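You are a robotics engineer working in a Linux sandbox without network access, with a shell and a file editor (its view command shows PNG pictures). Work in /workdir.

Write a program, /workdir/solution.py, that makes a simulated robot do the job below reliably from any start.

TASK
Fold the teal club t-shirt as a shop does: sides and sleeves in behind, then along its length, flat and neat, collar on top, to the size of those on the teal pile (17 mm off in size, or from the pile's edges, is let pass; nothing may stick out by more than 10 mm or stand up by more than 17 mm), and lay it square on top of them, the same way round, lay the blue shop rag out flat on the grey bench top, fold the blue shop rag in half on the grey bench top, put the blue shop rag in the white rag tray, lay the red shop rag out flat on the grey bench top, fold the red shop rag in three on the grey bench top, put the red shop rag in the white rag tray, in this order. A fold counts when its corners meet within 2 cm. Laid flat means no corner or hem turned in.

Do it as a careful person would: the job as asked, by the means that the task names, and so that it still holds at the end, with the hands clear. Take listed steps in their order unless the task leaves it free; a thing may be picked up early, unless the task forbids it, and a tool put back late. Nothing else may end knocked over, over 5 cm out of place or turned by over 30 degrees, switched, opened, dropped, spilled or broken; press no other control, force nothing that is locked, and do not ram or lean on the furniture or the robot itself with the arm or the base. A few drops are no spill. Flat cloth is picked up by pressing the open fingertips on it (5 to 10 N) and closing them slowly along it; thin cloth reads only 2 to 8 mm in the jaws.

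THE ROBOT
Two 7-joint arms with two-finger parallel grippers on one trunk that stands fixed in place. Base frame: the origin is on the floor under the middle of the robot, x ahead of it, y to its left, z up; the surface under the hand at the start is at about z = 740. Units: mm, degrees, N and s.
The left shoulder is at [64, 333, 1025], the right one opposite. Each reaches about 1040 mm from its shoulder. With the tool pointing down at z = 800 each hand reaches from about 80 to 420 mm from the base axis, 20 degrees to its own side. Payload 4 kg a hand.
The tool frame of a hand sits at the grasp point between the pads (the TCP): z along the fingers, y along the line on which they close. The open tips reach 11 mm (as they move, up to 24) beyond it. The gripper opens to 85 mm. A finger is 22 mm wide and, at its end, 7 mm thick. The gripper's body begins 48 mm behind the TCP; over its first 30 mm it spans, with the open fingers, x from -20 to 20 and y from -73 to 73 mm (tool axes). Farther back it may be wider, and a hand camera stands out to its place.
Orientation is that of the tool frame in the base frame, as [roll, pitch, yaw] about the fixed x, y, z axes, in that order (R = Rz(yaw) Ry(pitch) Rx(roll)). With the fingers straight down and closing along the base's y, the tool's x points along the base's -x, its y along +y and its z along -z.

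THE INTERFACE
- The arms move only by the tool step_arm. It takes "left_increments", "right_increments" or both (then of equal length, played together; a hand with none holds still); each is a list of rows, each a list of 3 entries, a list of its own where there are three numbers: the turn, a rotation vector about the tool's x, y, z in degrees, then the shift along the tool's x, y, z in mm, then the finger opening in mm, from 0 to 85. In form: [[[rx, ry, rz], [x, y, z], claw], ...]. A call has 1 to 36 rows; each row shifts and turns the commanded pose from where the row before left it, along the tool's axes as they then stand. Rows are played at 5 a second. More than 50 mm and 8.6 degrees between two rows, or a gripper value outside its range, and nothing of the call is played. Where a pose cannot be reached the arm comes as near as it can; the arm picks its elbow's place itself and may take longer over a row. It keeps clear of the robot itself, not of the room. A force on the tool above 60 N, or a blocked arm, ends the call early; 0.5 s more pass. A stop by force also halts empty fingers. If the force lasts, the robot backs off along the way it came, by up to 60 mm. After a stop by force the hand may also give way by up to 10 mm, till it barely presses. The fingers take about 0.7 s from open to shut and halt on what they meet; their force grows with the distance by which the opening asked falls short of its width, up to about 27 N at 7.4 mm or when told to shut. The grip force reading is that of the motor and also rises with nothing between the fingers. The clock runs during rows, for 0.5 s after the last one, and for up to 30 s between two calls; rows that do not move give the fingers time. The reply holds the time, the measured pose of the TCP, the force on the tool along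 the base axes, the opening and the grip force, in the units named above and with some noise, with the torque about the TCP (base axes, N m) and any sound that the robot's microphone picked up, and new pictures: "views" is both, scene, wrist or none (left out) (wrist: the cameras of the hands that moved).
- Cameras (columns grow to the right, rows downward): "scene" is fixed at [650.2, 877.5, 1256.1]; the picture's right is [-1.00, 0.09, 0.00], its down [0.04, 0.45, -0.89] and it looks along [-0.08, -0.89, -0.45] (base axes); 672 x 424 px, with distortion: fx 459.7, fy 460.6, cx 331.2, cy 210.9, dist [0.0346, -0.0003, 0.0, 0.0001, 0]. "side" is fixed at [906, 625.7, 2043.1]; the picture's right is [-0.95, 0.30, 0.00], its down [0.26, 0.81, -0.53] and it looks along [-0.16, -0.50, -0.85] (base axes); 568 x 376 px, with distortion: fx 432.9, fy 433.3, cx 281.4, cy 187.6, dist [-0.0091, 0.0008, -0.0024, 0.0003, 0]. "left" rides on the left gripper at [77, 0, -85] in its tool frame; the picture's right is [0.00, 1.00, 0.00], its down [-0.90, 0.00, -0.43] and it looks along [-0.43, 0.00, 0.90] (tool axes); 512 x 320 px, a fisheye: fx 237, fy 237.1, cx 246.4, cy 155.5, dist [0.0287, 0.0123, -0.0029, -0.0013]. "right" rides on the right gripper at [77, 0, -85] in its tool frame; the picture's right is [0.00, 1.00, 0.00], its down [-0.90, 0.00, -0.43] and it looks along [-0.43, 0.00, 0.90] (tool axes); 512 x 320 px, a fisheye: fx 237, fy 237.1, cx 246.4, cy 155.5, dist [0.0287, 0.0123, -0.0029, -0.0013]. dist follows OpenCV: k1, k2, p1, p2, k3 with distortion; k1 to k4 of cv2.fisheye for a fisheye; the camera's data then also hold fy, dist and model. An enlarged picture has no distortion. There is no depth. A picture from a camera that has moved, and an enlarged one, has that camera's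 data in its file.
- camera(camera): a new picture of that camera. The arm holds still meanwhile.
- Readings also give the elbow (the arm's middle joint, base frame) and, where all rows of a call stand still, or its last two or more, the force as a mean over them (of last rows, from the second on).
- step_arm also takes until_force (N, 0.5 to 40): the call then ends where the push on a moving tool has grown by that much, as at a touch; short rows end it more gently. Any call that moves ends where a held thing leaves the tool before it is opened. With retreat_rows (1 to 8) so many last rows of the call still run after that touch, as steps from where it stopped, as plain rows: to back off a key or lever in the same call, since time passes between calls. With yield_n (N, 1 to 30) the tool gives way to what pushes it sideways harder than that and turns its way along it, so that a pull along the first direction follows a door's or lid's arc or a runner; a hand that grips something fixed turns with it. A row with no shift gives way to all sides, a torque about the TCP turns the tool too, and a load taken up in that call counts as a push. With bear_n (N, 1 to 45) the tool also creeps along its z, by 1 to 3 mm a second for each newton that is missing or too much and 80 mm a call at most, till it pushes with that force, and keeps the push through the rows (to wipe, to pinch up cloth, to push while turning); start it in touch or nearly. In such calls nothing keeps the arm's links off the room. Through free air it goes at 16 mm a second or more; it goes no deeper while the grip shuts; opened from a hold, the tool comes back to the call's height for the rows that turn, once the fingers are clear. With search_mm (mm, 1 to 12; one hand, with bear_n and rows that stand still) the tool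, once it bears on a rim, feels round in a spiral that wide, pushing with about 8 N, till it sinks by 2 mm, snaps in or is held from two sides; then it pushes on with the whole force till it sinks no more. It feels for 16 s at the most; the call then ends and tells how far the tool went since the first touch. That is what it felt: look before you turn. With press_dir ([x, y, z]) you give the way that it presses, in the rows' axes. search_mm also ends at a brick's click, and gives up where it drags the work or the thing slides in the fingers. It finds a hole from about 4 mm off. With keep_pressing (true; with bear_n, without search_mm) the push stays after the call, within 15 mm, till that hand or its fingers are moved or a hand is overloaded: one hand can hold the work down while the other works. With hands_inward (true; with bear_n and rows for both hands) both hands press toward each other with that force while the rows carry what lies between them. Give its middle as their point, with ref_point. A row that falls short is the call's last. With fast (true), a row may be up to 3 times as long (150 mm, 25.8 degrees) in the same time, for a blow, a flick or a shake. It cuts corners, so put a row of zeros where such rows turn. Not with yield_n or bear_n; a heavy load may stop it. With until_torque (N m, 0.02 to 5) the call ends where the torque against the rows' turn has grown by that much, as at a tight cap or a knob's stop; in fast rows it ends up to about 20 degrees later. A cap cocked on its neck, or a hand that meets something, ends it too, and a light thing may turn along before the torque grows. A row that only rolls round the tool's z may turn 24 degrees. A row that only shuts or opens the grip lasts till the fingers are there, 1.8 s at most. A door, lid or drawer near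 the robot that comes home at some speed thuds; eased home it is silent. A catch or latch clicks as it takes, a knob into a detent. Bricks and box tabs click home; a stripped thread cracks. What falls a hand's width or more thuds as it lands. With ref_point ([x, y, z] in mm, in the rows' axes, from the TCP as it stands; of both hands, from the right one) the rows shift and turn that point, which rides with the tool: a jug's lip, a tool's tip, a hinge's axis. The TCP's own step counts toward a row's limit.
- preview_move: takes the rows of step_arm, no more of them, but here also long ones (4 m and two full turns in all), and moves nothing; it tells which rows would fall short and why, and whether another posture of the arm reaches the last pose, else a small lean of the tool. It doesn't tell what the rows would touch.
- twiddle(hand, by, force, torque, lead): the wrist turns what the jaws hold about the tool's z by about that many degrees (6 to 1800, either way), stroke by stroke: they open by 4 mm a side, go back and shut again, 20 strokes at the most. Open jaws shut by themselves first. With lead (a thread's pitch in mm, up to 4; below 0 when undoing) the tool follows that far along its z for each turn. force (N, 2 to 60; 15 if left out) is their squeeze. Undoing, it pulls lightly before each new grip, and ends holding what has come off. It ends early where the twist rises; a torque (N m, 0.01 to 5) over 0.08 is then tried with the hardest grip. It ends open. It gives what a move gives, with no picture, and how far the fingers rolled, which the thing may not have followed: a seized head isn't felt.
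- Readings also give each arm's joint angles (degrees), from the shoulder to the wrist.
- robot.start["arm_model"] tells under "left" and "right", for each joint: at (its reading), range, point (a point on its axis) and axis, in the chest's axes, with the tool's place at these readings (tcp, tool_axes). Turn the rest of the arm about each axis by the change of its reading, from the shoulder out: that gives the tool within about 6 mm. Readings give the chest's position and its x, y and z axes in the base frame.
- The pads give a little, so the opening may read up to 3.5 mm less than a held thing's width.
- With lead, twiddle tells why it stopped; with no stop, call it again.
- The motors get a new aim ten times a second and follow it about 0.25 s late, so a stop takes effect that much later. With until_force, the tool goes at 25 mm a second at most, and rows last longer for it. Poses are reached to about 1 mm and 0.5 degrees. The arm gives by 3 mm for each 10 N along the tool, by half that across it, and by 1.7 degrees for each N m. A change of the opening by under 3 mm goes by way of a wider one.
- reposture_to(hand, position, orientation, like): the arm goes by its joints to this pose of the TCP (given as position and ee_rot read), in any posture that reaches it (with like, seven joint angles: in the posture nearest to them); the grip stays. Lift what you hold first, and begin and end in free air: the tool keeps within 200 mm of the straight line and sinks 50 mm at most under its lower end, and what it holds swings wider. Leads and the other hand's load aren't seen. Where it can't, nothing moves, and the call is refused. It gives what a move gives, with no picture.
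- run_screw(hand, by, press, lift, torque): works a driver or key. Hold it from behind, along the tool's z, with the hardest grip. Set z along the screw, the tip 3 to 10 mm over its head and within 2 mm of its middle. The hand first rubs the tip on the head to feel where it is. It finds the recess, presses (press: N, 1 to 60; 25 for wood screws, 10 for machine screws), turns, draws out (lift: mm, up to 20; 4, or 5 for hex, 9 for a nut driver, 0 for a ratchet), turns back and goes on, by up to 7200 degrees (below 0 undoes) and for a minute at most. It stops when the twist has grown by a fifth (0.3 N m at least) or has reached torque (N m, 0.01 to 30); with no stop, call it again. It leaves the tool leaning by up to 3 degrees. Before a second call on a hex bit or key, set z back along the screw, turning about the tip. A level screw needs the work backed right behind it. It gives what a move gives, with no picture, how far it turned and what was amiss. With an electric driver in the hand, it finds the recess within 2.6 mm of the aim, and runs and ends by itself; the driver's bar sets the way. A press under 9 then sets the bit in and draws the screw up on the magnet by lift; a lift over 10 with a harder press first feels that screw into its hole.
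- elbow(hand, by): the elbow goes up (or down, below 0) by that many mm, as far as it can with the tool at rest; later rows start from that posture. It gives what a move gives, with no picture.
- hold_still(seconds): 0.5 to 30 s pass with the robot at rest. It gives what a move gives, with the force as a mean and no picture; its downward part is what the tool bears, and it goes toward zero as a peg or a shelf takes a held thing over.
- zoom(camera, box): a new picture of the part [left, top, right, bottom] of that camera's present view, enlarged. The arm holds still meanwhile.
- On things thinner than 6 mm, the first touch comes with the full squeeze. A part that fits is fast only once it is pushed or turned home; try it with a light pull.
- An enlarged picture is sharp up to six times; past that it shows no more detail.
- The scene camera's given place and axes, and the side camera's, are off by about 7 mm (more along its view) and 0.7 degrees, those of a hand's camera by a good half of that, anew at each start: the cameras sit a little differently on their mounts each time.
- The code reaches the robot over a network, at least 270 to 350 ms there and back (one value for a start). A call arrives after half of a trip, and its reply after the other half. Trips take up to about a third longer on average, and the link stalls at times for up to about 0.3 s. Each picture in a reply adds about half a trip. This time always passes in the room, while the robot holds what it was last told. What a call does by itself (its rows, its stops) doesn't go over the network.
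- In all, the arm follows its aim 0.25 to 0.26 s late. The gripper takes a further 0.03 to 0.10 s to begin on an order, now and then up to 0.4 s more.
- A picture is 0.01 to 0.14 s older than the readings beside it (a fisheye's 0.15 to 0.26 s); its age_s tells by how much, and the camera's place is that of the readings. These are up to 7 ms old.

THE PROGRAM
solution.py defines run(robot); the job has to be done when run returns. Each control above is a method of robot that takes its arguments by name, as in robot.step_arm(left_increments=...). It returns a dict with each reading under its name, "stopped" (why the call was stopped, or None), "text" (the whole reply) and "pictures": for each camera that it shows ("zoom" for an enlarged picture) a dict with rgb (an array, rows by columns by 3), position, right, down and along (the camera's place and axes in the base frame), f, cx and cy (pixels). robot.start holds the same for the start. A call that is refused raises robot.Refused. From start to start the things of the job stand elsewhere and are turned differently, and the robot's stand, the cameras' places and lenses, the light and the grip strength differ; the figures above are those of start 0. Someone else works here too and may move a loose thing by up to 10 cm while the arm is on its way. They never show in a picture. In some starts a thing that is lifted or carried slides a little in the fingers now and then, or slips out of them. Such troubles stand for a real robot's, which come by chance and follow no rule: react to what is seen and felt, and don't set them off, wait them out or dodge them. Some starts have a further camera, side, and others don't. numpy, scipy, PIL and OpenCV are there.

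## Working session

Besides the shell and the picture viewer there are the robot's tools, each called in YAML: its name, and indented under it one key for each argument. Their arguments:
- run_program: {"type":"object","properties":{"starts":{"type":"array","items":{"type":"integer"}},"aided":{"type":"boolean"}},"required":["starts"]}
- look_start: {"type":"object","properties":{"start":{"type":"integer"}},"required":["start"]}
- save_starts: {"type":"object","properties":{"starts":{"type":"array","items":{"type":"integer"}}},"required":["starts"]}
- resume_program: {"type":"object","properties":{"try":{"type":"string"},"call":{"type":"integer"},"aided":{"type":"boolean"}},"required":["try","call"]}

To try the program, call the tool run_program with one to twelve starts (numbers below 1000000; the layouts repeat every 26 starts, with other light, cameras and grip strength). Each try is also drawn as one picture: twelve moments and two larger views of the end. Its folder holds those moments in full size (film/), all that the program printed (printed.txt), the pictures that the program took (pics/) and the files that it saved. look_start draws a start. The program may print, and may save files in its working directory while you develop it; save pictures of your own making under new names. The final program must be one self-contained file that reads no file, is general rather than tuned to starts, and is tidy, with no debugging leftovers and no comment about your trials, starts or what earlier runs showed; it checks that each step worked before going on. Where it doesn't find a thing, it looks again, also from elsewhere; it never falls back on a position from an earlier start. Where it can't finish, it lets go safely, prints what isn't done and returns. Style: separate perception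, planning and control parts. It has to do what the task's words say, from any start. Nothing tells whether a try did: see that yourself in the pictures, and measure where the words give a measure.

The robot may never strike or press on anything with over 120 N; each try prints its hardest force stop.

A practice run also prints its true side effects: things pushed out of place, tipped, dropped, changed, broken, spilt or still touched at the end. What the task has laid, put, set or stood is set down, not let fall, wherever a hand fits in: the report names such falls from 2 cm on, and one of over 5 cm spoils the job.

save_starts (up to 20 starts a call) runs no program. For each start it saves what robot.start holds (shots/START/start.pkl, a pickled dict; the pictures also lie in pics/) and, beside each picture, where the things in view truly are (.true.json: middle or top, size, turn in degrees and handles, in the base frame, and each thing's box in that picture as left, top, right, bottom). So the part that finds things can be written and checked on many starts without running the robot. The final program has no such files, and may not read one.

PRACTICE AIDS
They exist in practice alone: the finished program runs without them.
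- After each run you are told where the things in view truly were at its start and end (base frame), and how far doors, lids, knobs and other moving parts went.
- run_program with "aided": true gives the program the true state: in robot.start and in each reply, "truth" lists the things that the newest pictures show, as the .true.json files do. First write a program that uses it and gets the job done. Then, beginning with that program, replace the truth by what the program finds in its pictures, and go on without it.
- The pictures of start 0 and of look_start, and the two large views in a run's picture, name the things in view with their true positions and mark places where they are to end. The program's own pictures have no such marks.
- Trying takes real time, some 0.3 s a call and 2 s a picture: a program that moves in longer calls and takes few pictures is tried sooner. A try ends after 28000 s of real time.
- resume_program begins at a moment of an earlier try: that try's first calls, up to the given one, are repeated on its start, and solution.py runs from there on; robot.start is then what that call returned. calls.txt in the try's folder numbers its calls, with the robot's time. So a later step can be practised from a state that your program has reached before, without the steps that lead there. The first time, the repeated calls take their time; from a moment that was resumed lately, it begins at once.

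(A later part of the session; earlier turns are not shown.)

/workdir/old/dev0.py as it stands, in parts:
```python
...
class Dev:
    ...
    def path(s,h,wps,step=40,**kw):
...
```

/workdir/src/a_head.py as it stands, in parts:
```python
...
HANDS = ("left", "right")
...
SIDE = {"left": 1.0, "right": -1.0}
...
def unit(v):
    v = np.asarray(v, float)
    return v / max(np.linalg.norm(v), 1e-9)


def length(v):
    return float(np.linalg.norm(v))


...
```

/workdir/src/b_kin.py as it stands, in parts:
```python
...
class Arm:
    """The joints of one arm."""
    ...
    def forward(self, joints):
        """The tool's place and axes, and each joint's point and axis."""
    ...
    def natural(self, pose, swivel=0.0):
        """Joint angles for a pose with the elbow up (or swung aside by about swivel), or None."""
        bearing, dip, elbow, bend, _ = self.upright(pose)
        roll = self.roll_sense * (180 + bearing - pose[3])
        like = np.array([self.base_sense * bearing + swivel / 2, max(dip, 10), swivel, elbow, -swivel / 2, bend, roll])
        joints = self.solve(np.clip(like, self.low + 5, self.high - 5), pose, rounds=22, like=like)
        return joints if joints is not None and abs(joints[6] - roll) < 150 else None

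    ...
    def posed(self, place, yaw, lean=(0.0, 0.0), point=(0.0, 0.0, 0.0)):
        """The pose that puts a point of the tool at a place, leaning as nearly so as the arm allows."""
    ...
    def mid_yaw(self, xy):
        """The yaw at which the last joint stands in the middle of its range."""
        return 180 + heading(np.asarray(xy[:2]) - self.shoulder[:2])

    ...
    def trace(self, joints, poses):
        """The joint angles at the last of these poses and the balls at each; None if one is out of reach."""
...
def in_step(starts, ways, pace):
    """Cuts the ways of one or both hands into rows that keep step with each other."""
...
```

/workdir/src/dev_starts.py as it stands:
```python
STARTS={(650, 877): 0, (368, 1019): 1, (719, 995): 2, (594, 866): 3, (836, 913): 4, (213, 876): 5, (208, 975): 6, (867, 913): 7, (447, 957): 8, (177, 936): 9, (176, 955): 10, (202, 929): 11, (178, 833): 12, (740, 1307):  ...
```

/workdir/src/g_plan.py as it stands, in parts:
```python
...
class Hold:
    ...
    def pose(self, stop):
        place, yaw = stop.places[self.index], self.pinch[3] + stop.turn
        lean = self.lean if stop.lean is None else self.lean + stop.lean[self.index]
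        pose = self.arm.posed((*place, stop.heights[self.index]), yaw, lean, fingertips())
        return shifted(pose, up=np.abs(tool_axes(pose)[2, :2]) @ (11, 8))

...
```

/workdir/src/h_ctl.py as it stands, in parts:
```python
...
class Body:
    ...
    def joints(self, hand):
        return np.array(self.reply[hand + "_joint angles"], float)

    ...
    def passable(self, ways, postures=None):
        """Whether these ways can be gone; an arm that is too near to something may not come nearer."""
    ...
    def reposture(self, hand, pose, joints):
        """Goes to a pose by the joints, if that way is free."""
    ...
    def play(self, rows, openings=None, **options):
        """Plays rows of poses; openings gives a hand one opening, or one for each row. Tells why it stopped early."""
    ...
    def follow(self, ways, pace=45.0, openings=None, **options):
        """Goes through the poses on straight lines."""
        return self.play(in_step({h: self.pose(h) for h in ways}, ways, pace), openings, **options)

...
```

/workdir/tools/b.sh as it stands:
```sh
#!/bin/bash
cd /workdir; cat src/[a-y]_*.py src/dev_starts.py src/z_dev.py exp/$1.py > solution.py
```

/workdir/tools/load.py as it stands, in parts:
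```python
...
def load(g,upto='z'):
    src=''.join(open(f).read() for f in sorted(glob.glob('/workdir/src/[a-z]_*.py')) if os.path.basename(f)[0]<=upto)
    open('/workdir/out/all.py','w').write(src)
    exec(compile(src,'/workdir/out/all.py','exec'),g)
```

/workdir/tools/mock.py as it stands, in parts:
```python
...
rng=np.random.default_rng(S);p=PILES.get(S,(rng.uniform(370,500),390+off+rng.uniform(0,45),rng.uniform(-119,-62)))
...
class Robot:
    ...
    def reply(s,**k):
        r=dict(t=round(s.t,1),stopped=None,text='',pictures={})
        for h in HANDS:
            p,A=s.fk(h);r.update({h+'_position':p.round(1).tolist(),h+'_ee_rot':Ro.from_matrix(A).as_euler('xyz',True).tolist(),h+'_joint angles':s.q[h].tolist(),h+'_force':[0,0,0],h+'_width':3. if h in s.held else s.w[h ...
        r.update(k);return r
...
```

View /workdir/out/c.png

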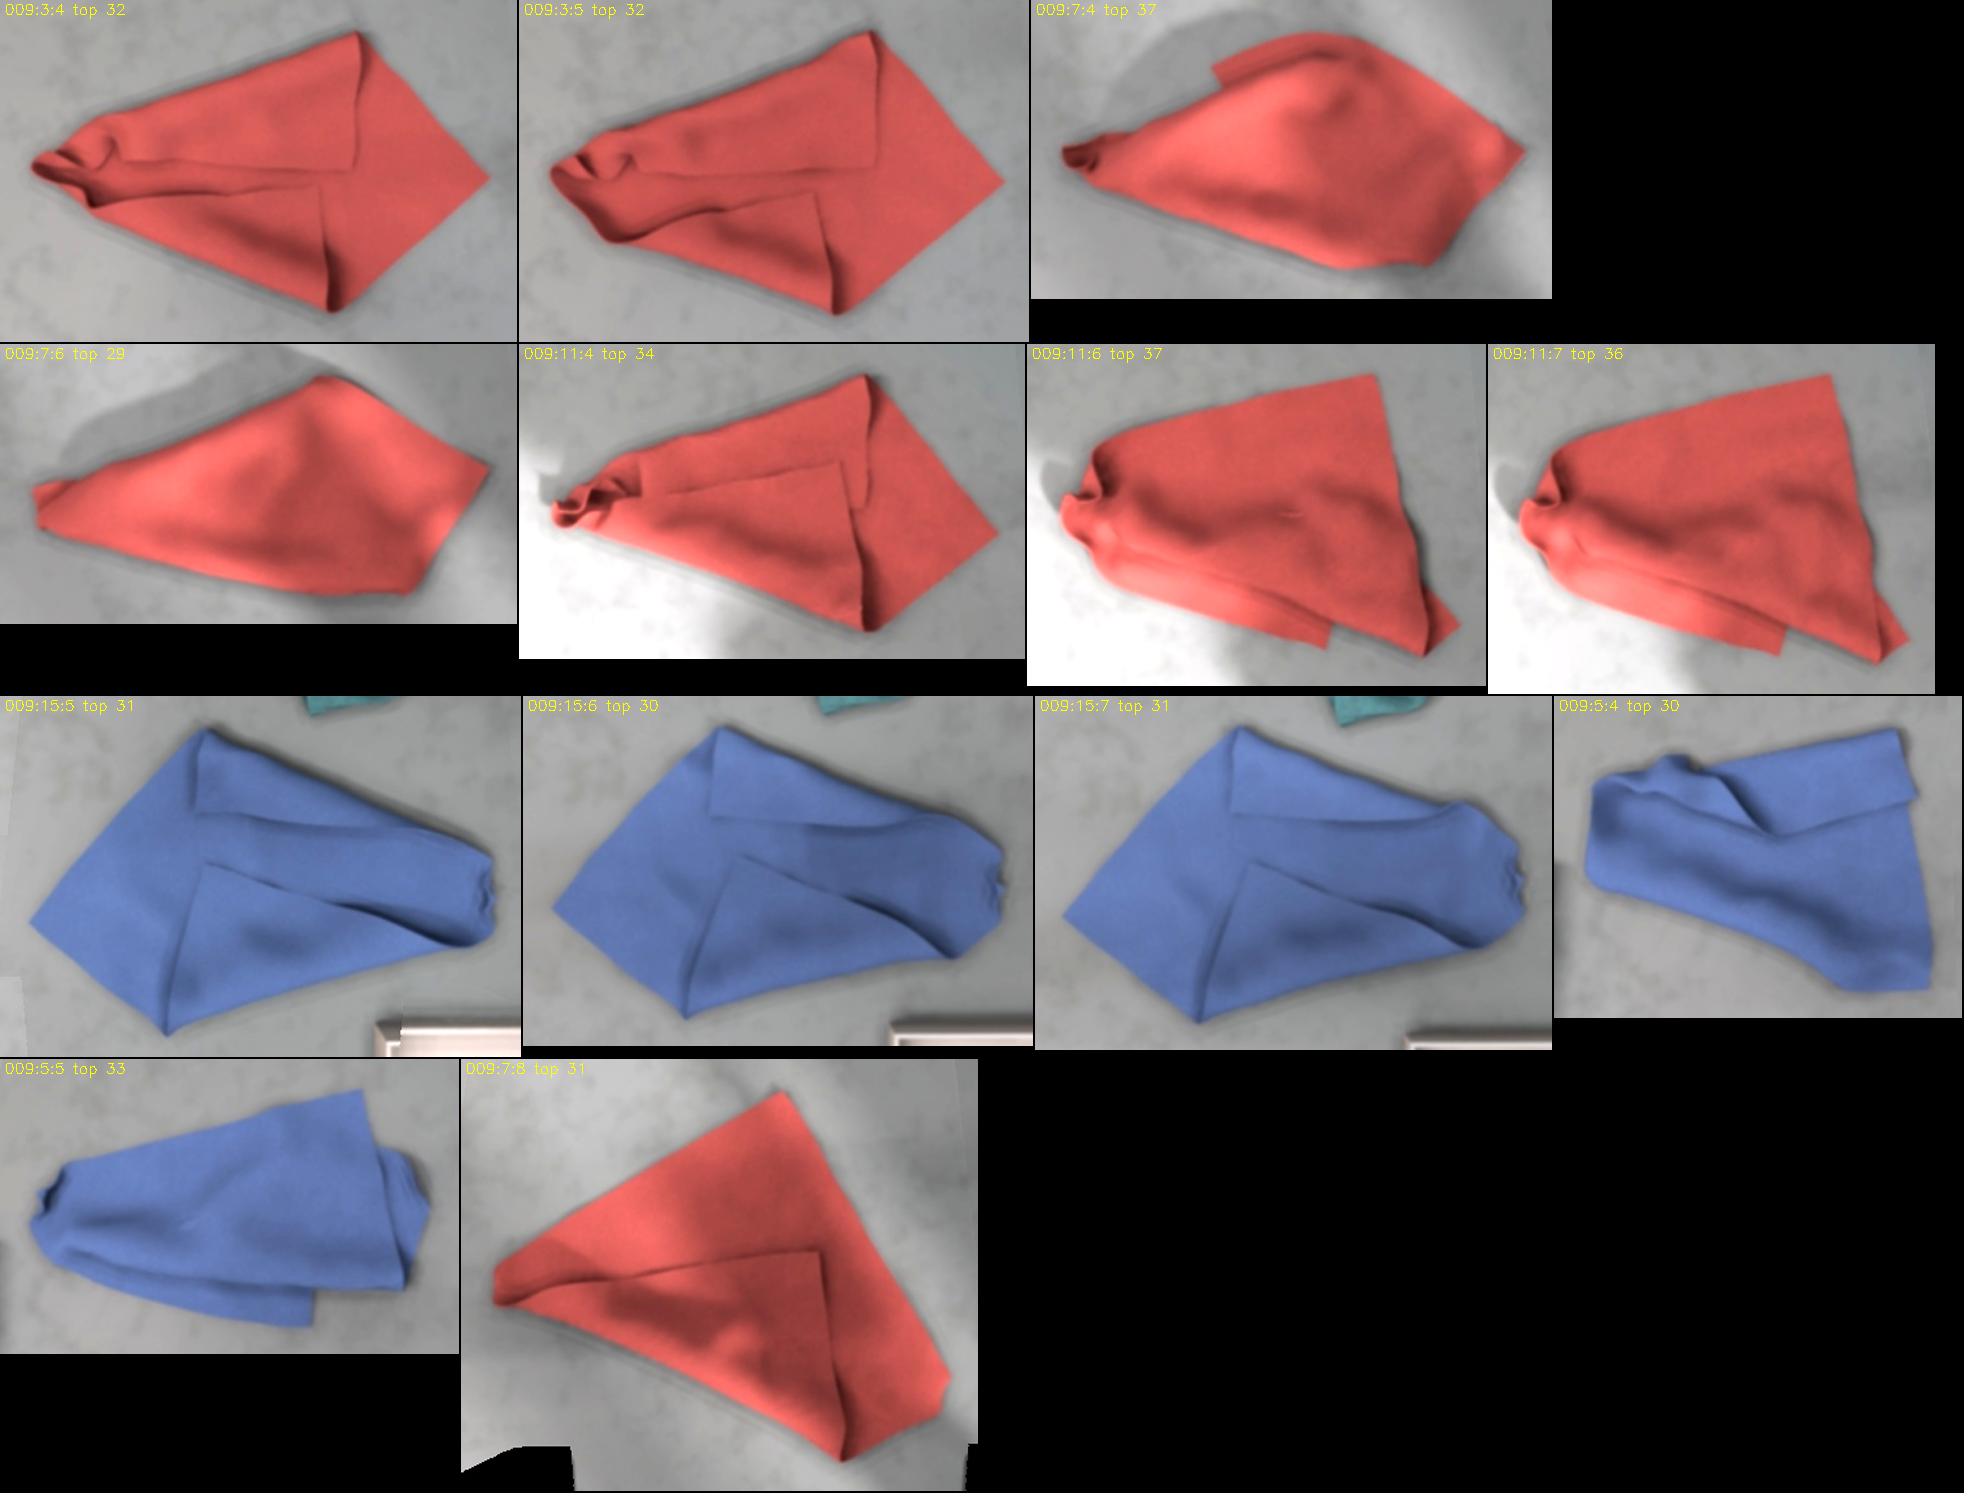

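View /workdir/out/m.png

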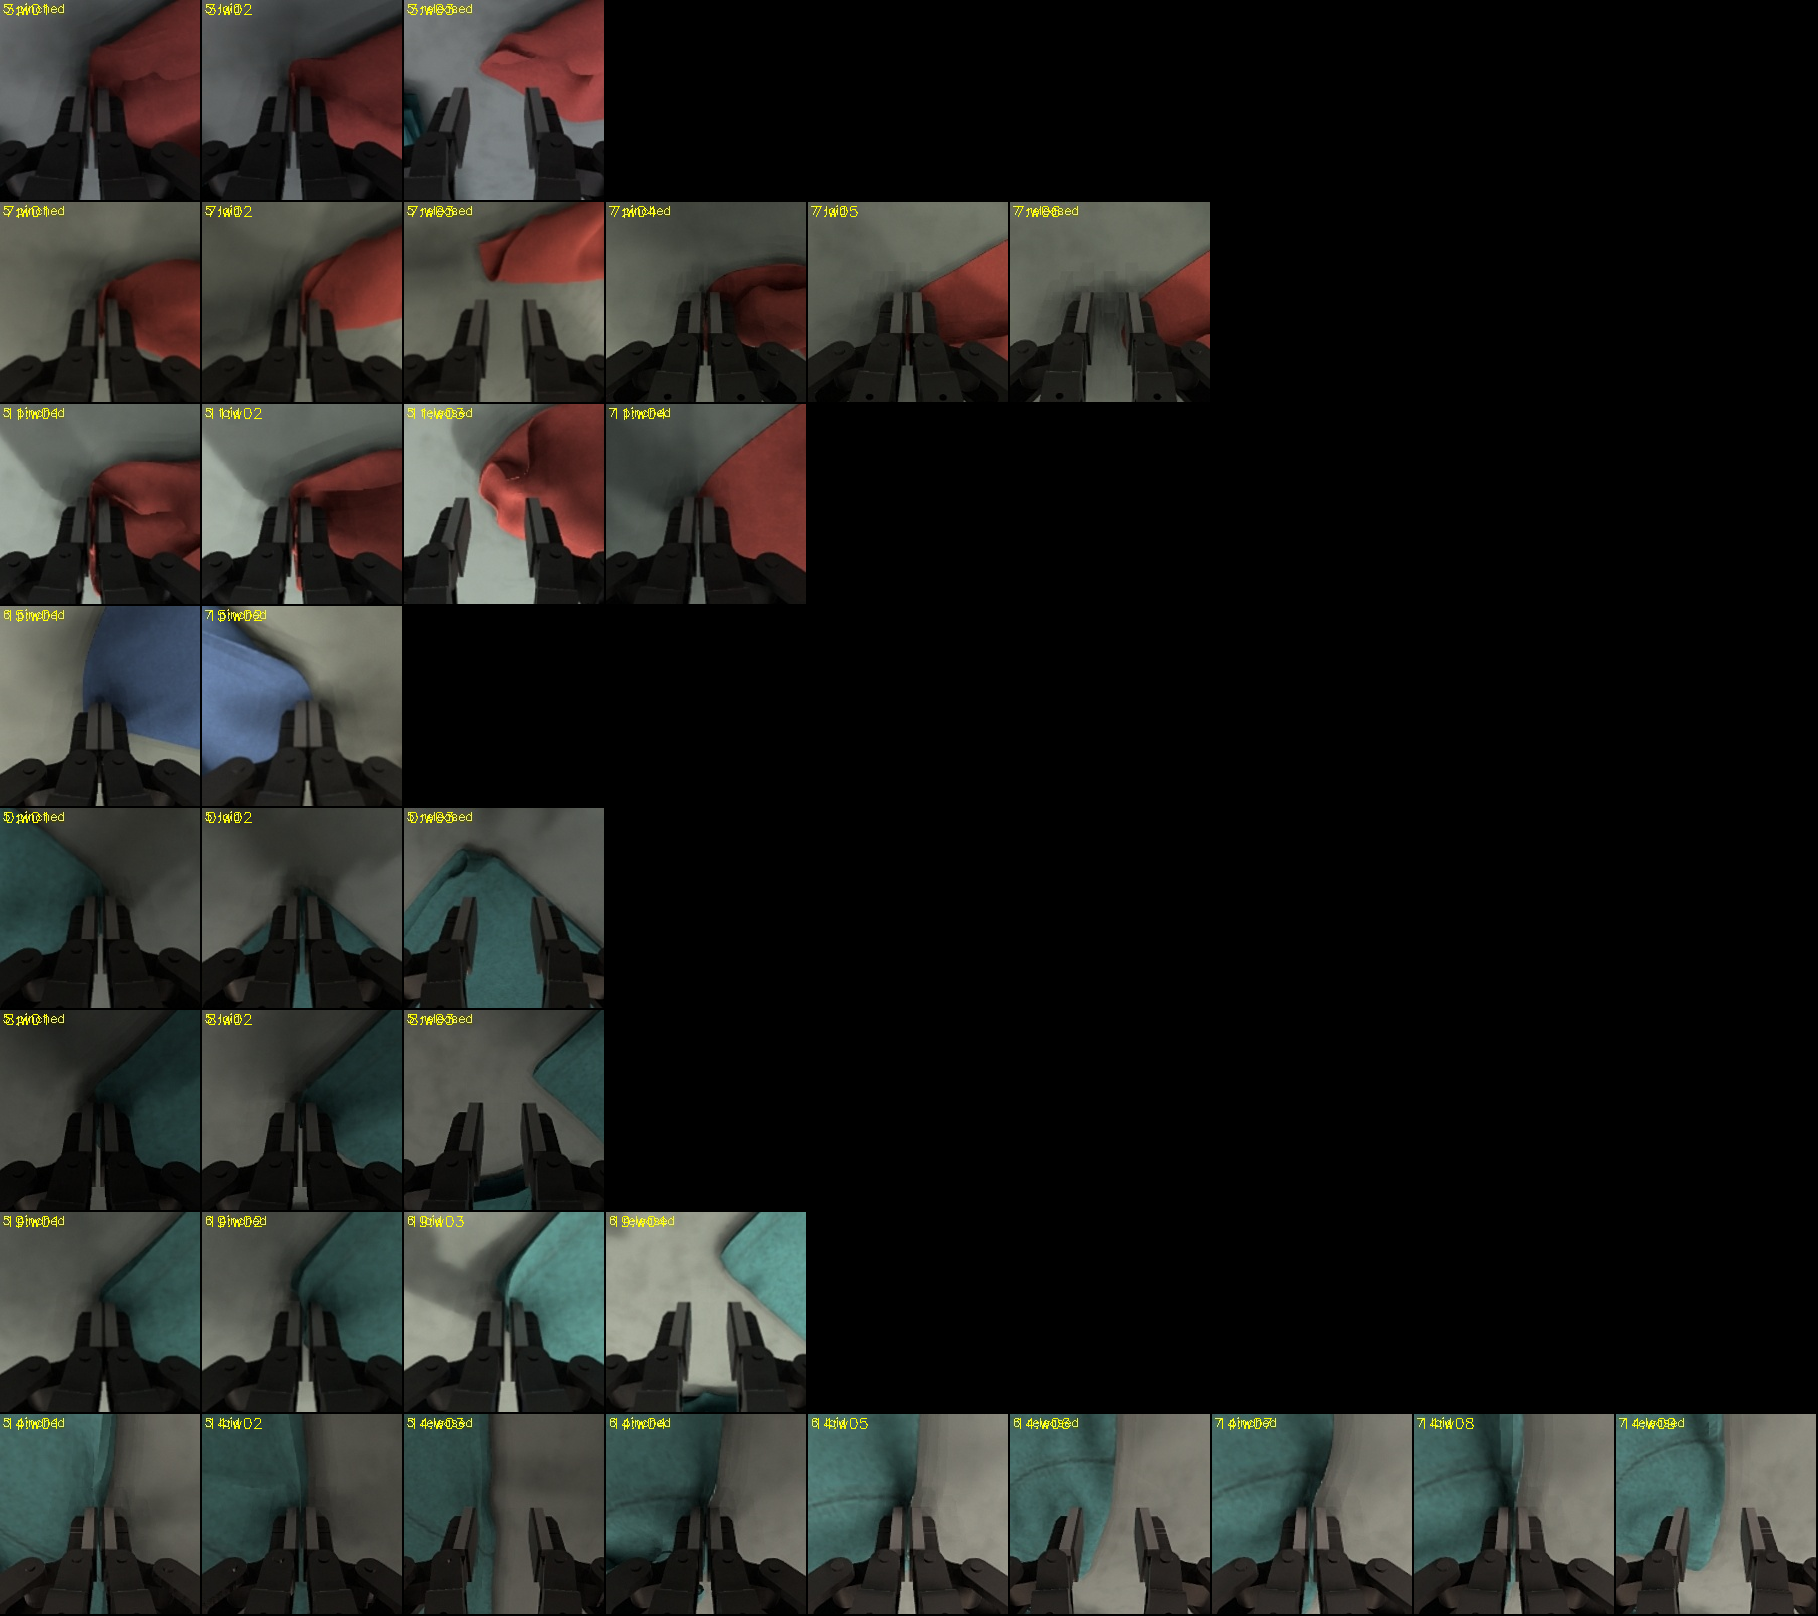

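```bash
cd /workdir; for s in 1 16 9; do echo == $s; cat runs/009_start$s/log.txt | cut -c1-200 | head -24; done; sed -n 1,12p runs/009_start1/calls.txt | cut -c1-200; python3 - <<'E'
import pickle,numpy as np
s=pickle.load(open('shots/0/start.pkl','rb'))
for h in ('left','right'):
    print(h,{k:np.round(v,2).tolist() for k,v in s['arm_model'][h].items() if k in('range','axis','point','at')})
E
```

```text
== 1
  #1 step_arm 25  t 5.7 l [ 420  461 1183] F[-1.   0.5  0. ] w85.4 g0.1 r [ 419 -329 1183] F[-0.4  0.2  0.5] w85.4 g0.1
  #2 camera left  t 
  #3 camera right  t 
  #4 step_arm 12  t 10.0 l [ 609  350 1123] F[-0.6 -0.5  0.6] w85.4 g0.1
  #5 reposture_to 0  t 13.6 r [ 418 -330 1183] F[-1.1  0.5  0.1] w85.4 g0.1
  #6 reposture_to 0  t 18.1 r [ 418 -330 1183] F[ 0.1  0.5 -0.3] w85.4 g0.1
  #7 reposture_to 0  t 24.2 r [ 418 -330 1183] F[ 1.1  0.  -0.2] w85.4 g0.0
  #8 reposture_to 0  t 28.7 r [ 418 -331 1183] F[ 0.7 -0.5  1.1] w85.4 g0.0
  #9 reposture_to 0  t 32.8 r [ 418 -331 1184] F[0.1 0.8 0.8] w85.4 g0.0
  #10 reposture_to 0  t 39.2 r [ 418 -331 1184] F[ 0.3 -1.2 -0.6] w85.4 g0.1
Traceback (most recent call last):
  File "solution.py", line 1628, in run
    try: main(D['J'],D['start'])
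         ~~~~^^^^^^^^^^^^^^^^^^^
  File "solution.py", line 1632, in main
    J.eyes.survey()
    ~~~~~~~~~~~~~^^
  File "solution.py", line 1228, in survey
    body.travel({h: body.arms[h].posed((x, y, BENCH + height), yaws[h], -10 * direction(yaws[h]), CAMERA_ON_TOOL)
    ~~~~~~~~~~~^^^^^^^^^^^^^^^^^^^^^^^^^^^^^^^^^^^^^^^^^^^^^^^^^^^^^^^^^^^^^^^^^^^^^^^^^^^^^^^^^^^^^^^^^^^^^^^^^^
  File "solution.py", line 1117, in travel
    raise Trouble("the hands cannot get there")
== 16
  #1 step_arm 25  t 5.7 l [ 419  459 1182] F[ 0.6 -0.7  0.7] w85.2 g0.1 r [ 420 -330 1184] F[0.8 0.  0.3] w85.3 g0.0
  #2 camera left  t 
  #3 camera right  t 
  #4 step_arm 12  t 10.3 l [ 610  351 1123] F[-0.7 -0.2  1.3] w85.2 g0.1
  #5 reposture_to 0  t 13.8 r [ 420 -330 1184] F[ 0.4  1.1 -0.9] w85.3 g0.0
  #6 reposture_to 0  t 18.1 r [ 420 -330 1184] F[ 0.9 -0.1 -0.1] w85.3 g0.1
  #7 reposture_to 0  t 24.1 r [ 420 -329 1184] F[-0.7 -0.7  0.5] w85.3 g0.0
  #8 reposture_to 0  t 28.6 r [ 420 -329 1184] F[ 0.1  0.1 -0.4] w85.3 g0.0
  #9 reposture_to 0  t 32.9 r [ 420 -329 1184] F[-0.7  0.7 -0.4] w85.3 g0.1
  #10 reposture_to 0  t 38.3 r [ 420 -329 1184] F[0.5 0.3 0.5] w85.3 g0.1
Traceback (most recent call last):
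  File "solution.py", line 1628, in run
    try: main(D['J'],D['start'])
         ~~~~^^^^^^^^^^^^^^^^^^^
  File "solution.py", line 1632, in main
    J.eyes.survey()
    ~~~~~~~~~~~~~^^
  File "solution.py", line 1228, in survey
    body.travel({h: body.arms[h].posed((x, y, BENCH + height), yaws[h], -10 * direction(yaws[h]), CAMERA_ON_TOOL)
    ~~~~~~~~~~~^^^^^^^^^^^^^^^^^^^^^^^^^^^^^^^^^^^^^^^^^^^^^^^^^^^^^^^^^^^^^^^^^^^^^^^^^^^^^^^^^^^^^^^^^^^^^^^^^^
  File "solution.py", line 1117, in travel
    raise Trouble("the hands cannot get there")
== 9
  #1 step_arm 25  t 5.7 l [ 420  462 1183] F[-0.4 -0.2 -0.1] w85.1 g0.0 r [ 418 -329 1183] F[0.1 0.3 0. ] w85.2 g0.0
  #2 camera left  t 
  #3 camera right  t 
  #4 step_arm 12  t 10.0 l [ 610  348 1122] F[ 0.5 -0.7 -0.3] w85.1 g0.0
  #5 reposture_to 0  t 13.6 r [ 418 -329 1183] F[-0.4  0.  -0.4] w85.2 g0.2
  #6 reposture_to 0  t 18.0 r [ 417 -329 1183] F[0.5 0.2 0.5] w85.2 g0.1
  #7 reposture_to 0  t 24.4 r [ 417 -328 1183] F[ 0.  -0.1 -0.1] w85.2 g0.0
  #8 reposture_to 0  t 29.0 r [ 417 -328 1183] F[-0.4  1.1  0.6] w85.2 g0.1
  #9 reposture_to 0  t 33.2 r [ 417 -329 1183] F[ 0.6  0.2 -0.1] w85.2 g0.0
  #10 reposture_to 0  t 39.2 r [ 417 -329 1184] F[-1.2  0.1  0.3] w85.2 g0.1
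Traceback (most recent call last):
  File "solution.py", line 1628, in run
    try: main(D['J'],D['start'])
         ~~~~^^^^^^^^^^^^^^^^^^^
  File "solution.py", line 1632, in main
    J.eyes.survey()
    ~~~~~~~~~~~~~^^
  File "solution.py", line 1228, in survey
    body.travel({h: body.arms[h].posed((x, y, BENCH + height), yaws[h], -10 * direction(yaws[h]), CAMERA_ON_TOOL)
    ~~~~~~~~~~~^^^^^^^^^^^^^^^^^^^^^^^^^^^^^^^^^^^^^^^^^^^^^^^^^^^^^^^^^^^^^^^^^^^^^^^^^^^^^^^^^^^^^^^^^^^^^^^^^^
  File "solution.py", line 1117, in travel
    raise Trouble("the hands cannot get there")
1 5.7 s step_arm
2 6.1 s camera
3 6.5 s camera
4 10.0 s step_arm
5 13.6 s reposture_to
6 18.1 s reposture_to
7 24.2 s reposture_to
8 28.7 s reposture_to
9 32.8 s reposture_to
10 39.2 s reposture_to
left {'at': [50.53, 36.9, 9.95, 54.94, -5.95, 88.58, 137.61], 'range': [[-175.0, 175.0], [-126.0, 126.0], [-175.0, 175.0], [2.0, 145.0], [-175.0, 175.0], [-117.0, 117.0], [-175.0, 175.0]], 'point': [[60.0, 330.0, -128.4], [64.1, 333.4, 0.0], [149.4, 240.0, 168.2], [225.4, 137.8, 335.8], [375.0, -7.4, 330.0], [453.0, -78.9, 327.4], [452.9, -79.0, 159.9]], 'axis': [[0.0, 0.0, -1.0], [0.77, 0.64, 0.0], [0.38, -0.46, 0.8], [0.67, 0.73, 0.1], [0.74, -0.67, -0.02], [0.67, 0.74, 0.0], [0.0, 0.0, -1.0]]}
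right {'at': [-0.1, 10.07, 33.86, 104.03, -6.04, 67.68, -144.15], 'range': [[-175.0, 175.0], [-126.0, 126.0], [-175.0, 175.0], [2.0, 145.0], [-175.0, 175.0], [-117.0, 117.0], [-175.0, 175.0]], 'point': [[60.0, -330.0, -128.4], [60.0, -335.4, 0.0], [96.8, -341.8, 207.1], [137.1, -336.6, 413.7], [296.9, -444.2, 333.9], [376.4, -501.5, 293.7], [376.5, -501.4, 126.2]], 'axis': [[0.0, 0.0, 1.0], [0.0, 1.0, 0.0], [-0.17, 0.0, -0.98], [0.55, 0.83, -0.1], [-0.75, 0.54, 0.38], [0.59, 0.81, 0.0], [-0.0, 0.0, 1.0]]}
```

```bash
cd /workdir; cat > exp/e8.py <<'E'

def main(J,start):
    b=J.body;rng=np.random.default_rng(start);data=[];R=D['R']
    def rec(kind,q0,p0,extra): data.append(dict(kind=kind,q0=q0,p0=p0,q1={h:b.joints(h) for h in HANDS},p1={h:b.pose(h) for h in HANDS},extra=extra,t=R.t,text=b.reply['text'][:1500]))
    def now(): return {h:b.joints(h) for h in HANDS},{h:b.pose(h) for h in HANDS}
    for i in range(26):
        for _ in range(50):
            goals={}
            for h in HANDS:
                xy=(rng.uniform(330,760),SIDE[h]*rng.uniform(-60,330));goals[h]=b.arms[h].posed((*xy,rng.uniform(930,1200)),b.arms[h].mid_yaw(xy)+rng.uniform(-120,120),rng.normal(0,10,2))
            if b.passable({h:[goals[h]] for h in HANDS}): break
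        q0,p0=now();b.follow({h:[goals[h]] for h in HANDS});rec('move',q0,p0,goals)
        if i%6==2:
            q0,p0=now();b.play({h:[b.pose(h)]*15 for h in HANDS});rec('still',q0,p0,None)
        if i%4==3:
            h=HANDS[i//4%2];sw=rng.choice([0,35,-35,70,-70]);q=b.arms[h].natural(b.pose(h),sw)
            if q is not None:
                q0,p0=now()
                if b.reposture(h,b.pose(h),q): rec('reposture',q0,p0,(h,sw,q))
        pickle.dump(dict(data=data,model=R.start['arm_model'],chest=R.start['chest position']),open('data.pkl','wb'))
E
tools/b.sh e8; python3 tools/mock.py 1 | tail -3
```

```text
start 1 sim 144 s, real 1 s
```

run_program:
  starts: [1,9,16,2]
  aided: true

```text
start 1: the program ran to its end; ended at 147 s after 37 calls; force stops 0; side effects: none; picture: runs/010_start1/film.png
truly, at the start (base frame, mm): teal club t-shirt middle [425.0, 122.0, 772.0], its own corners (two of the hem, then the upper outer ends) [[420.0, 201.0, 741.0], [429.0, 129.0, 741.0], [327.0, 72.0, 741.0], [502.0, 178.0, 741.0]], the middle of its top edge [403.0, 38.0, 745.0], 20% lying open; blue shop rag middle [637.0, 501.0, 773.0], its own corners [[694.0, 435.0, 766.0], [668.0, 539.0, 741.0], [542.0, 518.0, 782.0], [592.0, 403.0, 742.0]], 32% lying open; grey bench top top [610.0, 90.0, 740.0], turned -90.0 degrees; white rag tray top [335.0, -296.0, 744.0], turned -86.0 degrees; red shop rag middle [587.0, -344.0, 761.0], its own corners [[575.0, -344.0, 741.0], [520.0, -306.0, 761.0], [517.0, -348.0, 768.0], [706.0, -402.0, 752.0]], 22% lying open; white rag tray middle [335.0, -296.0, 754.0], turned -86.0 degrees
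truly, at the end (base frame, mm): teal club t-shirt middle [425.0, 122.0, 772.0], its own corners (two of the hem, then the upper outer ends) [[420.0, 201.0, 741.0], [429.0, 129.0, 741.0], [327.0, 72.0, 741.0], [502.0, 178.0, 741.0]], the middle of its top edge [403.0, 38.0, 745.0], 20% lying open; blue shop rag middle [637.0, 501.0, 773.0], its own corners [[694.0, 435.0, 766.0], [668.0, 539.0, 741.0], [542.0, 518.0, 782.0], [592.0, 403.0, 742.0]], 32% lying open; grey bench top top [610.0, 90.0, 740.0], turned -90.0 degrees; white rag tray top [335.0, -296.0, 744.0], turned -86.0 degrees; red shop rag middle [587.0, -344.0, 761.0], its own corners [[575.0, -344.0, 741.0], [520.0, -306.0, 761.0], [517.0, -348.0, 768.0], [706.0, -402.0, 752.0]], 22% lying open; white rag tray middle [335.0, -296.0, 754.0], turned -86.0 degrees

start 9: the program ran to its end; ended at 143 s after 36 calls; force stops 0; side effects: none; picture: runs/010_start9/film.png
truly, at the start (base frame, mm): teal club t-shirt middle [431.0, 111.0, 772.0], its own corners (two of the hem, then the upper outer ends) [[419.0, 189.0, 741.0], [434.0, 118.0, 741.0], [336.0, 54.0, 741.0], [503.0, 172.0, 741.0]], the middle of its top edge [415.0, 26.0, 745.0], 21% lying open; blue shop rag middle [627.0, 501.0, 756.0], its own corners [[677.0, 425.0, 741.0], [665.0, 538.0, 741.0], [523.0, 516.0, 741.0], [551.0, 403.0, 741.0]], 31% lying open; grey bench top top [610.0, 90.0, 740.0], turned -90.0 degrees; white rag tray top [327.0, -319.0, 744.0], turned -90.0 degrees; red shop rag middle [587.0, -344.0, 761.0], its own corners [[575.0, -344.0, 741.0], [520.0, -306.0, 761.0], [517.0, -348.0, 768.0], [706.0, -402.0, 752.0]], 22% lying open; white rag tray middle [327.0, -319.0, 754.0],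 turned -90.0 degrees
truly, at the end (base frame, mm): teal club t-shirt middle [431.0, 111.0, 772.0], its own corners (two of the hem, then the upper outer ends) [[419.0, 189.0, 741.0], [434.0, 118.0, 741.0], [336.0, 54.0, 741.0], [503.0, 172.0, 741.0]], the middle of its top edge [415.0, 26.0, 745.0], 21% lying open; blue shop rag middle [627.0, 501.0, 756.0], its own corners [[677.0, 425.0, 741.0], [665.0, 538.0, 741.0], [523.0, 516.0, 741.0], [551.0, 403.0, 741.0]], 31% lying open; grey bench top top [610.0, 90.0, 740.0], turned -90.0 degrees; white rag tray top [327.0, -319.0, 744.0], turned -90.0 degrees; red shop rag middle [587.0, -344.0, 761.0], its own corners [[575.0, -344.0, 741.0], [520.0, -306.0, 761.0], [517.0, -348.0, 768.0], [706.0, -402.0, 752.0]], 22% lying open

start 16: the program ran to its end; ended at 154 s after 36 calls; force stops 0; side effects: none; picture: runs/010_start16/film.png
truly, at the start (base frame, mm): teal club t-shirt middle [455.0, 164.0, 772.0], its own corners (two of the hem, then the upper outer ends) [[451.0, 243.0, 741.0], [459.0, 171.0, 741.0], [356.0, 116.0, 741.0], [533.0, 218.0, 741.0]], the middle of its top edge [432.0, 81.0, 745.0], 21% lying open; blue shop rag middle [636.0, 496.0, 764.0], its own corners [[682.0, 425.0, 744.0], [665.0, 538.0, 741.0], [531.0, 529.0, 785.0], [605.0, 402.0, 753.0]], 27% lying open; grey bench top top [610.0, 90.0, 740.0], turned -90.0 degrees; white rag tray top [334.0, -330.0, 744.0], turned -84.0 degrees; red shop rag middle [587.0, -344.0, 761.0], its own corners [[575.0, -344.0, 741.0], [520.0, -306.0, 761.0], [517.0, -348.0, 768.0], [706.0, -402.0, 752.0]], 22% lying open; white rag tray middle [334.0, -330.0, 754.0], turned -84.0 degrees
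truly, at the end (base frame, mm): teal club t-shirt middle [455.0, 164.0, 772.0], its own corners (two of the hem, then the upper outer ends) [[451.0, 243.0, 741.0], [459.0, 171.0, 741.0], [356.0, 116.0, 741.0], [533.0, 218.0, 741.0]], the middle of its top edge [432.0, 81.0, 745.0], 21% lying open; blue shop rag middle [636.0, 496.0, 764.0], its own corners [[682.0, 425.0, 744.0], [665.0, 538.0, 741.0], [531.0, 529.0, 785.0], [605.0, 402.0, 753.0]], 27% lying open; grey bench top top [610.0, 90.0, 740.0], turned -90.0 degrees; white rag tray top [334.0, -330.0, 744.0], turned -84.0 degrees; red shop rag middle [587.0, -344.0, 761.0], its own corners [[575.0, -344.0, 741.0], [520.0, -306.0, 761.0], [517.0, -348.0, 768.0], [706.0, -402.0, 752.0]], 22% lying open; white rag tray middle [334.0, -330.0, 754.0], turned -84.0 degrees; folded club t-shirt middle [464.0, 480.0, 771.0], turned -77.0 degrees; folded club t-shirt middle [474.0, 492.0, 750.0], turned -80.0 degrees

start 2: the program ran to its end; ended at 148 s after 35 calls; force stops 0; side effects: none; picture: runs/010_start2/film.png
truly, at the start (base frame, mm): teal club t-shirt middle [433.0, 114.0, 772.0], its own corners (two of the hem, then the upper outer ends) [[422.0, 192.0, 741.0], [436.0, 121.0, 741.0], [338.0, 57.0, 741.0], [505.0, 174.0, 741.0]], the middle of its top edge [417.0, 28.0, 745.0], 20% lying open; blue shop rag middle [627.0, 501.0, 756.0], its own corners [[677.0, 425.0, 741.0], [665.0, 538.0, 741.0], [523.0, 516.0, 741.0], [551.0, 403.0, 741.0]], 31% lying open; grey bench top top [610.0, 90.0, 740.0], turned -90.0 degrees; white rag tray top [324.0, -340.0, 744.0], turned -93.0 degrees; red shop rag middle [587.0, -344.0, 761.0], its own corners [[574.0, -344.0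, 741.0], [520.0, -306.0, 761.0], [517.0, -348.0, 768.0], [705.0, -403.0, 752.0]], 22% lying open; white rag tray middle [324.0, -340.0, 754.0], turned -93.0 degrees
truly, at the end (base frame, mm): teal club t-shirt middle [433.0, 114.0, 772.0], its own corners (two of the hem, then the upper outer ends) [[422.0, 192.0, 741.0], [436.0, 121.0, 741.0], [338.0, 57.0, 741.0], [505.0, 174.0, 741.0]], the middle of its top edge [417.0, 28.0, 745.0], 20% lying open; blue shop rag middle [627.0, 501.0, 756.0], its own corners [[677.0, 425.0, 741.0], [665.0, 538.0, 741.0], [523.0, 516.0, 741.0], [551.0, 403.0, 741.0]], 31% lying open; grey bench top top [610.0, 90.0, 740.0], turned -90.0 degrees; white rag tray top [324.0, -340.0, 744.0], turned -93.0 degrees; red shop rag middle [587.0, -344.0, 761.0], its own corners [[574.0, -344.0, 741.0], [520.0, -306.0, 761.0], [517.0, -348.0, 768.0], [705.0, -403.0, 752.0]], 22% lying open; white rag tray middle [324.0, -340.0, 754.0], turned -93.0 degrees
```

```bash
cd /workdir; cat > tools/t_red.py <<'E'
import sys;sys.path.insert(0,'tools');from load import load;load(globals())
import pickle
np.set_printoptions(precision=0,suppress=True,linewidth=200)
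def swivel(arm,q):
    _,_,P,_=arm.forward(q);u=unit(P[5]-arm.shoulder);e=P[3]-arm.shoulder;e-=u*(e@u);up=unit(np.array([0,0,1.])-u*u[2]);lf=np.cross(up,u)
    return math.degrees(math.atan2(e@lf,e@up))
for s in (1,9):
    d=pickle.load(open(f'runs/010_start{s}/data.pkl','rb'));arms={h:Arm(d['model'][h],np.array(d['chest'])) for h in HANDS}
    for h in HANDS:
      print('==',s,h)
      for r in d['data']:
        a=arms[h]
        if r['kind']=='move':
            rows=in_step(r['p0'],{k:[r['extra'][k]] for k in HANDS},45)[h];t=a.trace(r['q0'][h],rows)
            print('move',len(rows),r['q1'][h],'sw %.0f -> %.0f pred %.0f'%(swivel(a,r['q0'][h]),swivel(a,r['q1'][h]),swivel(a,t[0]) if t else 999),'miss %.0f'%length(r['p1'][h][:3]-r['extra'][h][:3]))
        elif r['kind']=='still': print('still',r['q1'][h]-r['q0'][h])
        elif r['extra'][0]==h: print('REPO',r['extra'][1],'asked',r['extra'][2],'%.0f'%swivel(a,r['extra'][2]),'got',r['q1'][h],'%.0f'%swivel(a,r['q1'][h]))
E
python3 tools/t_red.py | head -110
```

```text
== 1 left
move 37 [ 35.  26.  43.  95. -17.  57. -93.] sw 13 -> -19 pred -19 miss 1
move 17 [18. 16. 12. 94. -7. 70. 18.] sw -19 -> -3 pred -3 miss 1
move 9 [12. 44.  7. 38. -2. 82. 54.] sw -3 -> -3 pred -2 miss 2
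still [ 0. -0.  0.  1.  0. -0. -0.]
move 10 [ 24.  43.  15.  63. -20.  86. -20.] sw -3 -> -9 pred -10 miss 1
REPO -35 asked [  2.  47. -33.  62.  12.  84. -41.] 27 got [  3.  47. -31.  62.  10.  85. -40.] 25
move 8 [  8.  44. -10.  54.  14.  90. -81.] sw 25 -> 10 pred 11 miss 1
move 17 [ -1.  38. -38.  38.  26. 105.  41.] sw 10 -> 31 pred 32 miss 0
move 8 [-14.  16. -38.  81.  12.  78.   6.] sw 31 -> 14 pred 14 miss 1
move 14 [  6.  53. -40.  31.  16.  98.  26.] sw 14 -> 38 pred 39 miss 1
move 19 [   5.   42.  -11.   36.    7.   96. -103.] sw 38 -> 12 pred 12 miss 2
still [0. 0. 0. 0. 0. 0. 0.]
move 19 [ 14.  46. -33.  32.  25.  96.  20.] sw 12 -> 30 pred 31 miss 1
move 9 [ -4.   5. -27. 136.  56.  26. -17.] sw 30 -> 4 pred 4 miss 2
move 16 [ 14.  44. -43.  48.  28. 106.  73.] sw 4 -> 35 pred 37 miss 2
REPO 35 asked [ 42.  41.  33.  49. -16. 104. 100.] -22 got [ 41.  40.  29.  49. -14. 104.  99.] -19
move 26 [ 36.  61.  55.  34. -53.  97. -94.] sw -19 -> -47 pred -49 miss 0
move 12 [ 46.  14.  46. 110.  -3.  63.   1.] sw -47 -> -12 pred -17 miss 2
move 10 [ 18.  26.  56.  58. -43. 112. -46.] sw -12 -> -30 pred -31 miss 1
still [ 0. -0. -0.  0.  0.  0.  0.]
move 26 [ 56.  14.  19. 102.   3.  47.  92.] sw -30 -> -4 pred -4 miss 3
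move 20 [ 48.  -4.  22. 102.   1.  72. 111.] sw -4 -> 3 pred 3 miss 0
move 16 [ 26.  41.  39.  31. -21.  85.  43.] sw 3 -> -28 pred -28 miss 1
move 17 [ 27.  42.  59.  58. -32. 102. -59.] sw -28 -> -42 pred -41 miss 2
move 24 [ 34.  45.  12.  60. -22.  72.  85.] sw -42 -> -7 pred -7 miss 1
REPO 0 asked [26. 45. -6. 59. -9. 70. 77.] 7 got [ 26.  45.  -5.  59. -10.  70.  77.] 6
move 10 [45. 30. 13. 64. -7. 98.  1.] sw 6 -> -6 pred -7 miss 1
still [-0.  0. -0. -0.  0.  0.  0.]
move 10 [ 54.  10.  21.  99.   5.  66. -34.] sw -6 -> -4 pred -4 miss 1
move 13 [ 34.  39.  45.  63. -16.  82. -96.] sw -4 -> -29 pred -29 miss 2
move 12 [ 40.  23.  41.  85. -24.  71. -96.] sw -29 -> -17 pred -18 miss 0
move 25 [ 20.  40.  -3.  36. -10.  96.  72.] sw -17 -> 5 pred 4 miss 1
move 10 [28. 16. -5. 83.  0. 77. 82.] sw 5 -> 3 pred 4 miss 1
== 1 right
move 37 [-151.  -51. -122.   32.  -52.   99.  -96.] sw 45 -> 52 pred 50 miss 1
move 17 [ -99.  -13. -122.   84.  -15.   73.  -37.] sw 52 -> 19 pred 21 miss 2
move 9 [-104.   -0. -121.   90.   -5.   82.   35.] sw 19 -> 3 pred 3 miss 1
still [ 0. -0.  0. -0.  0.  0. -0.]
move 10 [-124.  -20. -115.   89.  -14.   82.   21.] sw 3 -> 27 pred 29 miss 1
move 8 [-161.  -41. -124.   36.  -43.   97.   10.] sw 27 -> 47 pred 46 miss 2
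move 17 [-161.  -56. -124.   42.  -35.   96.   12.] sw 47 -> 49 pred 51 miss 1
move 8 [-159.  -52. -133.   31.  -61.  103.  -54.] sw 49 -> 43 pred 43 miss 1
move 14 [-114.  -29. -131.   83.  -17.   74.   35.] sw 43 -> 28 pred 28 miss 1
REPO -70 asked [  6.  32. -54.  83.  33.  79. -10.] -32 got [  6.  32. -55.  83.  34.  79. -11.] -32
move 19 [  0.  12. -34. 106.   3.  61. -90.] sw -32 -> -10 pred -11 miss 2
still [0. 0. 0. 0. 0. 0. 0.]
move 19 [-10.   8. -41.  75.  -7. 100. -48.] sw -10 -> -9 pred -8 miss 1
move 9 [ -3.  34. -30.  54.  21.  96. -45.] sw -9 -> -22 pred -23 miss 1
move 16 [-26.  15. -61.  93.  35.  71.  55.] sw -22 -> -18 pred -17 miss 0
move 26 [ 12.  39. -20.  73.  23.  77. -94.] sw -18 -> -15 pred -15 miss 0
move 12 [ 17.  42. -34.  72.  10.  77. -84.] sw -15 -> -25 pred -25 miss 1
move 10 [ 25.  58. -28.  36.  34.  70. -47.] sw -25 -> -27 pred -28 miss 1
still [ 0.  0.  0.  0.  0. -0. -0.]
move 26 [ 23.  52. -44.  34.  34.  96.  33.] sw -27 -> -41 pred -41 miss 1
REPO 35 asked [ 43.  48.  30.  36. -24.  94.  54.] 22 got [ 43.  48.  30.  35. -25.  95.  54.] 22
move 20 [ 29.  47.  57.  34. -38.  93. -69.] sw 22 -> 46 pred 46 miss 1
move 16 [83. 12. 41. 92.  7. 68.  8.] sw 46 -> 10 pred 11 miss 0
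move 17 [ 50.  32.  51.  83. -23.  67.  -6.] sw 10 -> 28 pred 28 miss 1
move 24 [ 63.  23.  27. 100.  -7.  70.  42.] sw 28 -> 11 pred 11 miss 1
move 10 [ 42.  13.  27. 101.   2.  68.  97.] sw 11 -> 6 pred 6 miss 2
still [ 0.  0.  0.  0.  0.  0. -0.]
move 10 [ 42.  41.  26.  36. -12.  76.  79.] sw 6 -> 18 pred 17 miss 2
move 13 [ 48.  12.  31.  98. -17.  69.  45.] sw 18 -> 7 pred 8 miss 1
move 12 [ 38.  57.  51.  33. -26.  97. -43.] sw 7 -> 43 pred 43 miss 3
REPO 0 asked [ 27.  54.   7.  32.  10.  95. -55.] 2 got [ 27.  54.   8.  32.   9.  95. -55.] 3
move 25 [ 34.  21.   6.  54.  -1.  95. -78.] sw 3 -> 1 pred 1 miss 1
move 10 [14. 13. -1. 83.  9. 71.  8.] sw 1 -> -2 pred -2 miss 2
== 9 left
move 29 [ 29.  45.  20.  34. -16.  84. -61.] sw 12 -> -14 pred -15 miss 1
move 13 [ 51.  -4.  23.  84.  13. 103. -80.] sw -14 -> 4 pred 4 miss 1
move 9 [  5.  41.  25.  36. -30.  93.  -2.] sw 4 -> -17 pred -19 miss 3
still [ 0. -0.  0.  0.  0. -0.  0.]
move 11 [ 25.   9.  15. 115.   9.  58.  52.] sw -17 -> -2 pred -2 miss 8
REPO 0 asked [ 14.   9.   2. 115.  11.  58.  50.] 1 got [ 17.   9.   5. 115.  11.  58.  50.] 0
move 26 [ 28.  48.  14.  48. -20.  92. -53.] sw 0 -> -9 pred -12 miss 1
move 8 [ 16.  32.  11.  55. -15.  97. -24.] sw -9 -> -5 pred -5 miss 1
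move 14 [ 16.  46.  19.  32. -20. 100. -64.] sw -5 -> -13 pred -13 miss 3
move 23 [  3.  23. -13.  64.   4.  90. 108.] sw -13 -> 8 pred 9 miss 3
move 21 [ 27.  54.  17.  33. -15.  89. -59.] sw 8 -> -12 pred -13 miss 1
still [ 0. -0.  0.  0.  0. -0.  0.]
move 17 [ 35.  33.  13.  56.   1. 103. -14.] sw -12 -> -7 pred -5 miss 2
move 11 [ 24.  14.  29.  86. -18.  70. -62.] sw -7 -> -8 pred -8 miss 3
move 21 [12. 57. -6. 36. -4. 91. 75.] sw -8 -> 8 pred 8 miss 4
REPO 35 asked [ 21.  57.  26.  36. -29.  94.  85.] -20 got [ 20.  57.  23.  36. -27.  93.  84.] -17
move 18 [ 46.  43.  30.  47. -22. 102.  43.] sw -17 -> -20 pred -21 miss 2
move 6 [ 45.   8.  31. 110.   4.  52.  87.] sw -20 -> -5 pred -4 miss 5
move 13 [ 40.  53.  44.  33. -28.  78.  -8.] sw -5 -> -36 pred -36 miss 6
still [-0.  0.  0. -0. -0.  0. -0.]
move 23 [ 28.  44.  42.  38. -22.  82.  30.] sw -36 -> -31 pred -32 miss 4
move 10 [ 44.  40.  55.  37. -27. 105. -50.] sw -32 -> -41 pred -41 miss 2
move 23 [ 34.  42.  37.  32. -26.  81.  55.] sw -41 -> -27 pred -26 miss 3
move 7 [ 54.  44.  32.  42. -13.  98.  80.] sw -27 -> -23 pred -23 miss 4
move 9 [ 29.  31.  30.  66. -28.  93.  93.] sw -23 -> -16 pred -17 miss 3
REPO -35 asked [ -5.  34. -36.  65.   5.  88.  69.] 24 got [ -4.  34. -35.  65.   5.  88.  69.] 24
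move 16 [ 31.  45.   1.  37.  10.  88. -55.] sw 24 -> 2 pred 3 miss 1
still [0. 0. 0. 0. 0. 0. 0.]
move 14 [ 52.  26. -19.  53.  27. 104.  20.] sw 2 -> 13 pred 13 miss 1
move 11 [ -5.  46. -19.  56.   5.  75.  75.] sw 13 -> 16 pred 16 miss 3
move 9 [ 30.  54. -13.  30.  17.  90.  59.] sw 16 -> 15 pred 15 miss 5
move 6 [  9.  46. -13.  37.   9. 103.  60.] sw 15 -> 13 pred 13 miss 5
move 17 [ 32.  23.  11.  84. -11.  76. -77.] sw 13 -> -4 pred -4 miss 3
== 9 right
move 29 [-175.  -61. -137.   34.  -49.  102.    5.] sw 45 -> 41 pred 54 miss 1
move 13 [-158.  -32. -137.   86.  -37.   95.  108.] sw 41 -> 26 pred 20 miss 2
move 9 [-147.  -35. -135.   65.  -28.  104.   95.] sw 26 -> 31 pred 30 miss 3
still [-0.  0.  0.  0. -0.  0.  0.]
move 11 [-152.  -44. -142.   29.  -55.   92.   79.] sw 31 -> 35 pred 33 miss 2
move 26 [-121.  -43.  -96.  101.  -43.   85.  -68.] sw 35 -> 53 pred 55 miss 2
move 8 [ -85.  -39. -108.  101.  -21.   70.  -66.] sw 53 -> 43 pred 55 miss 3Exception ignored on flushing sys.stdout:
BrokenPipeError: [Errno 32] Broken pipe
```

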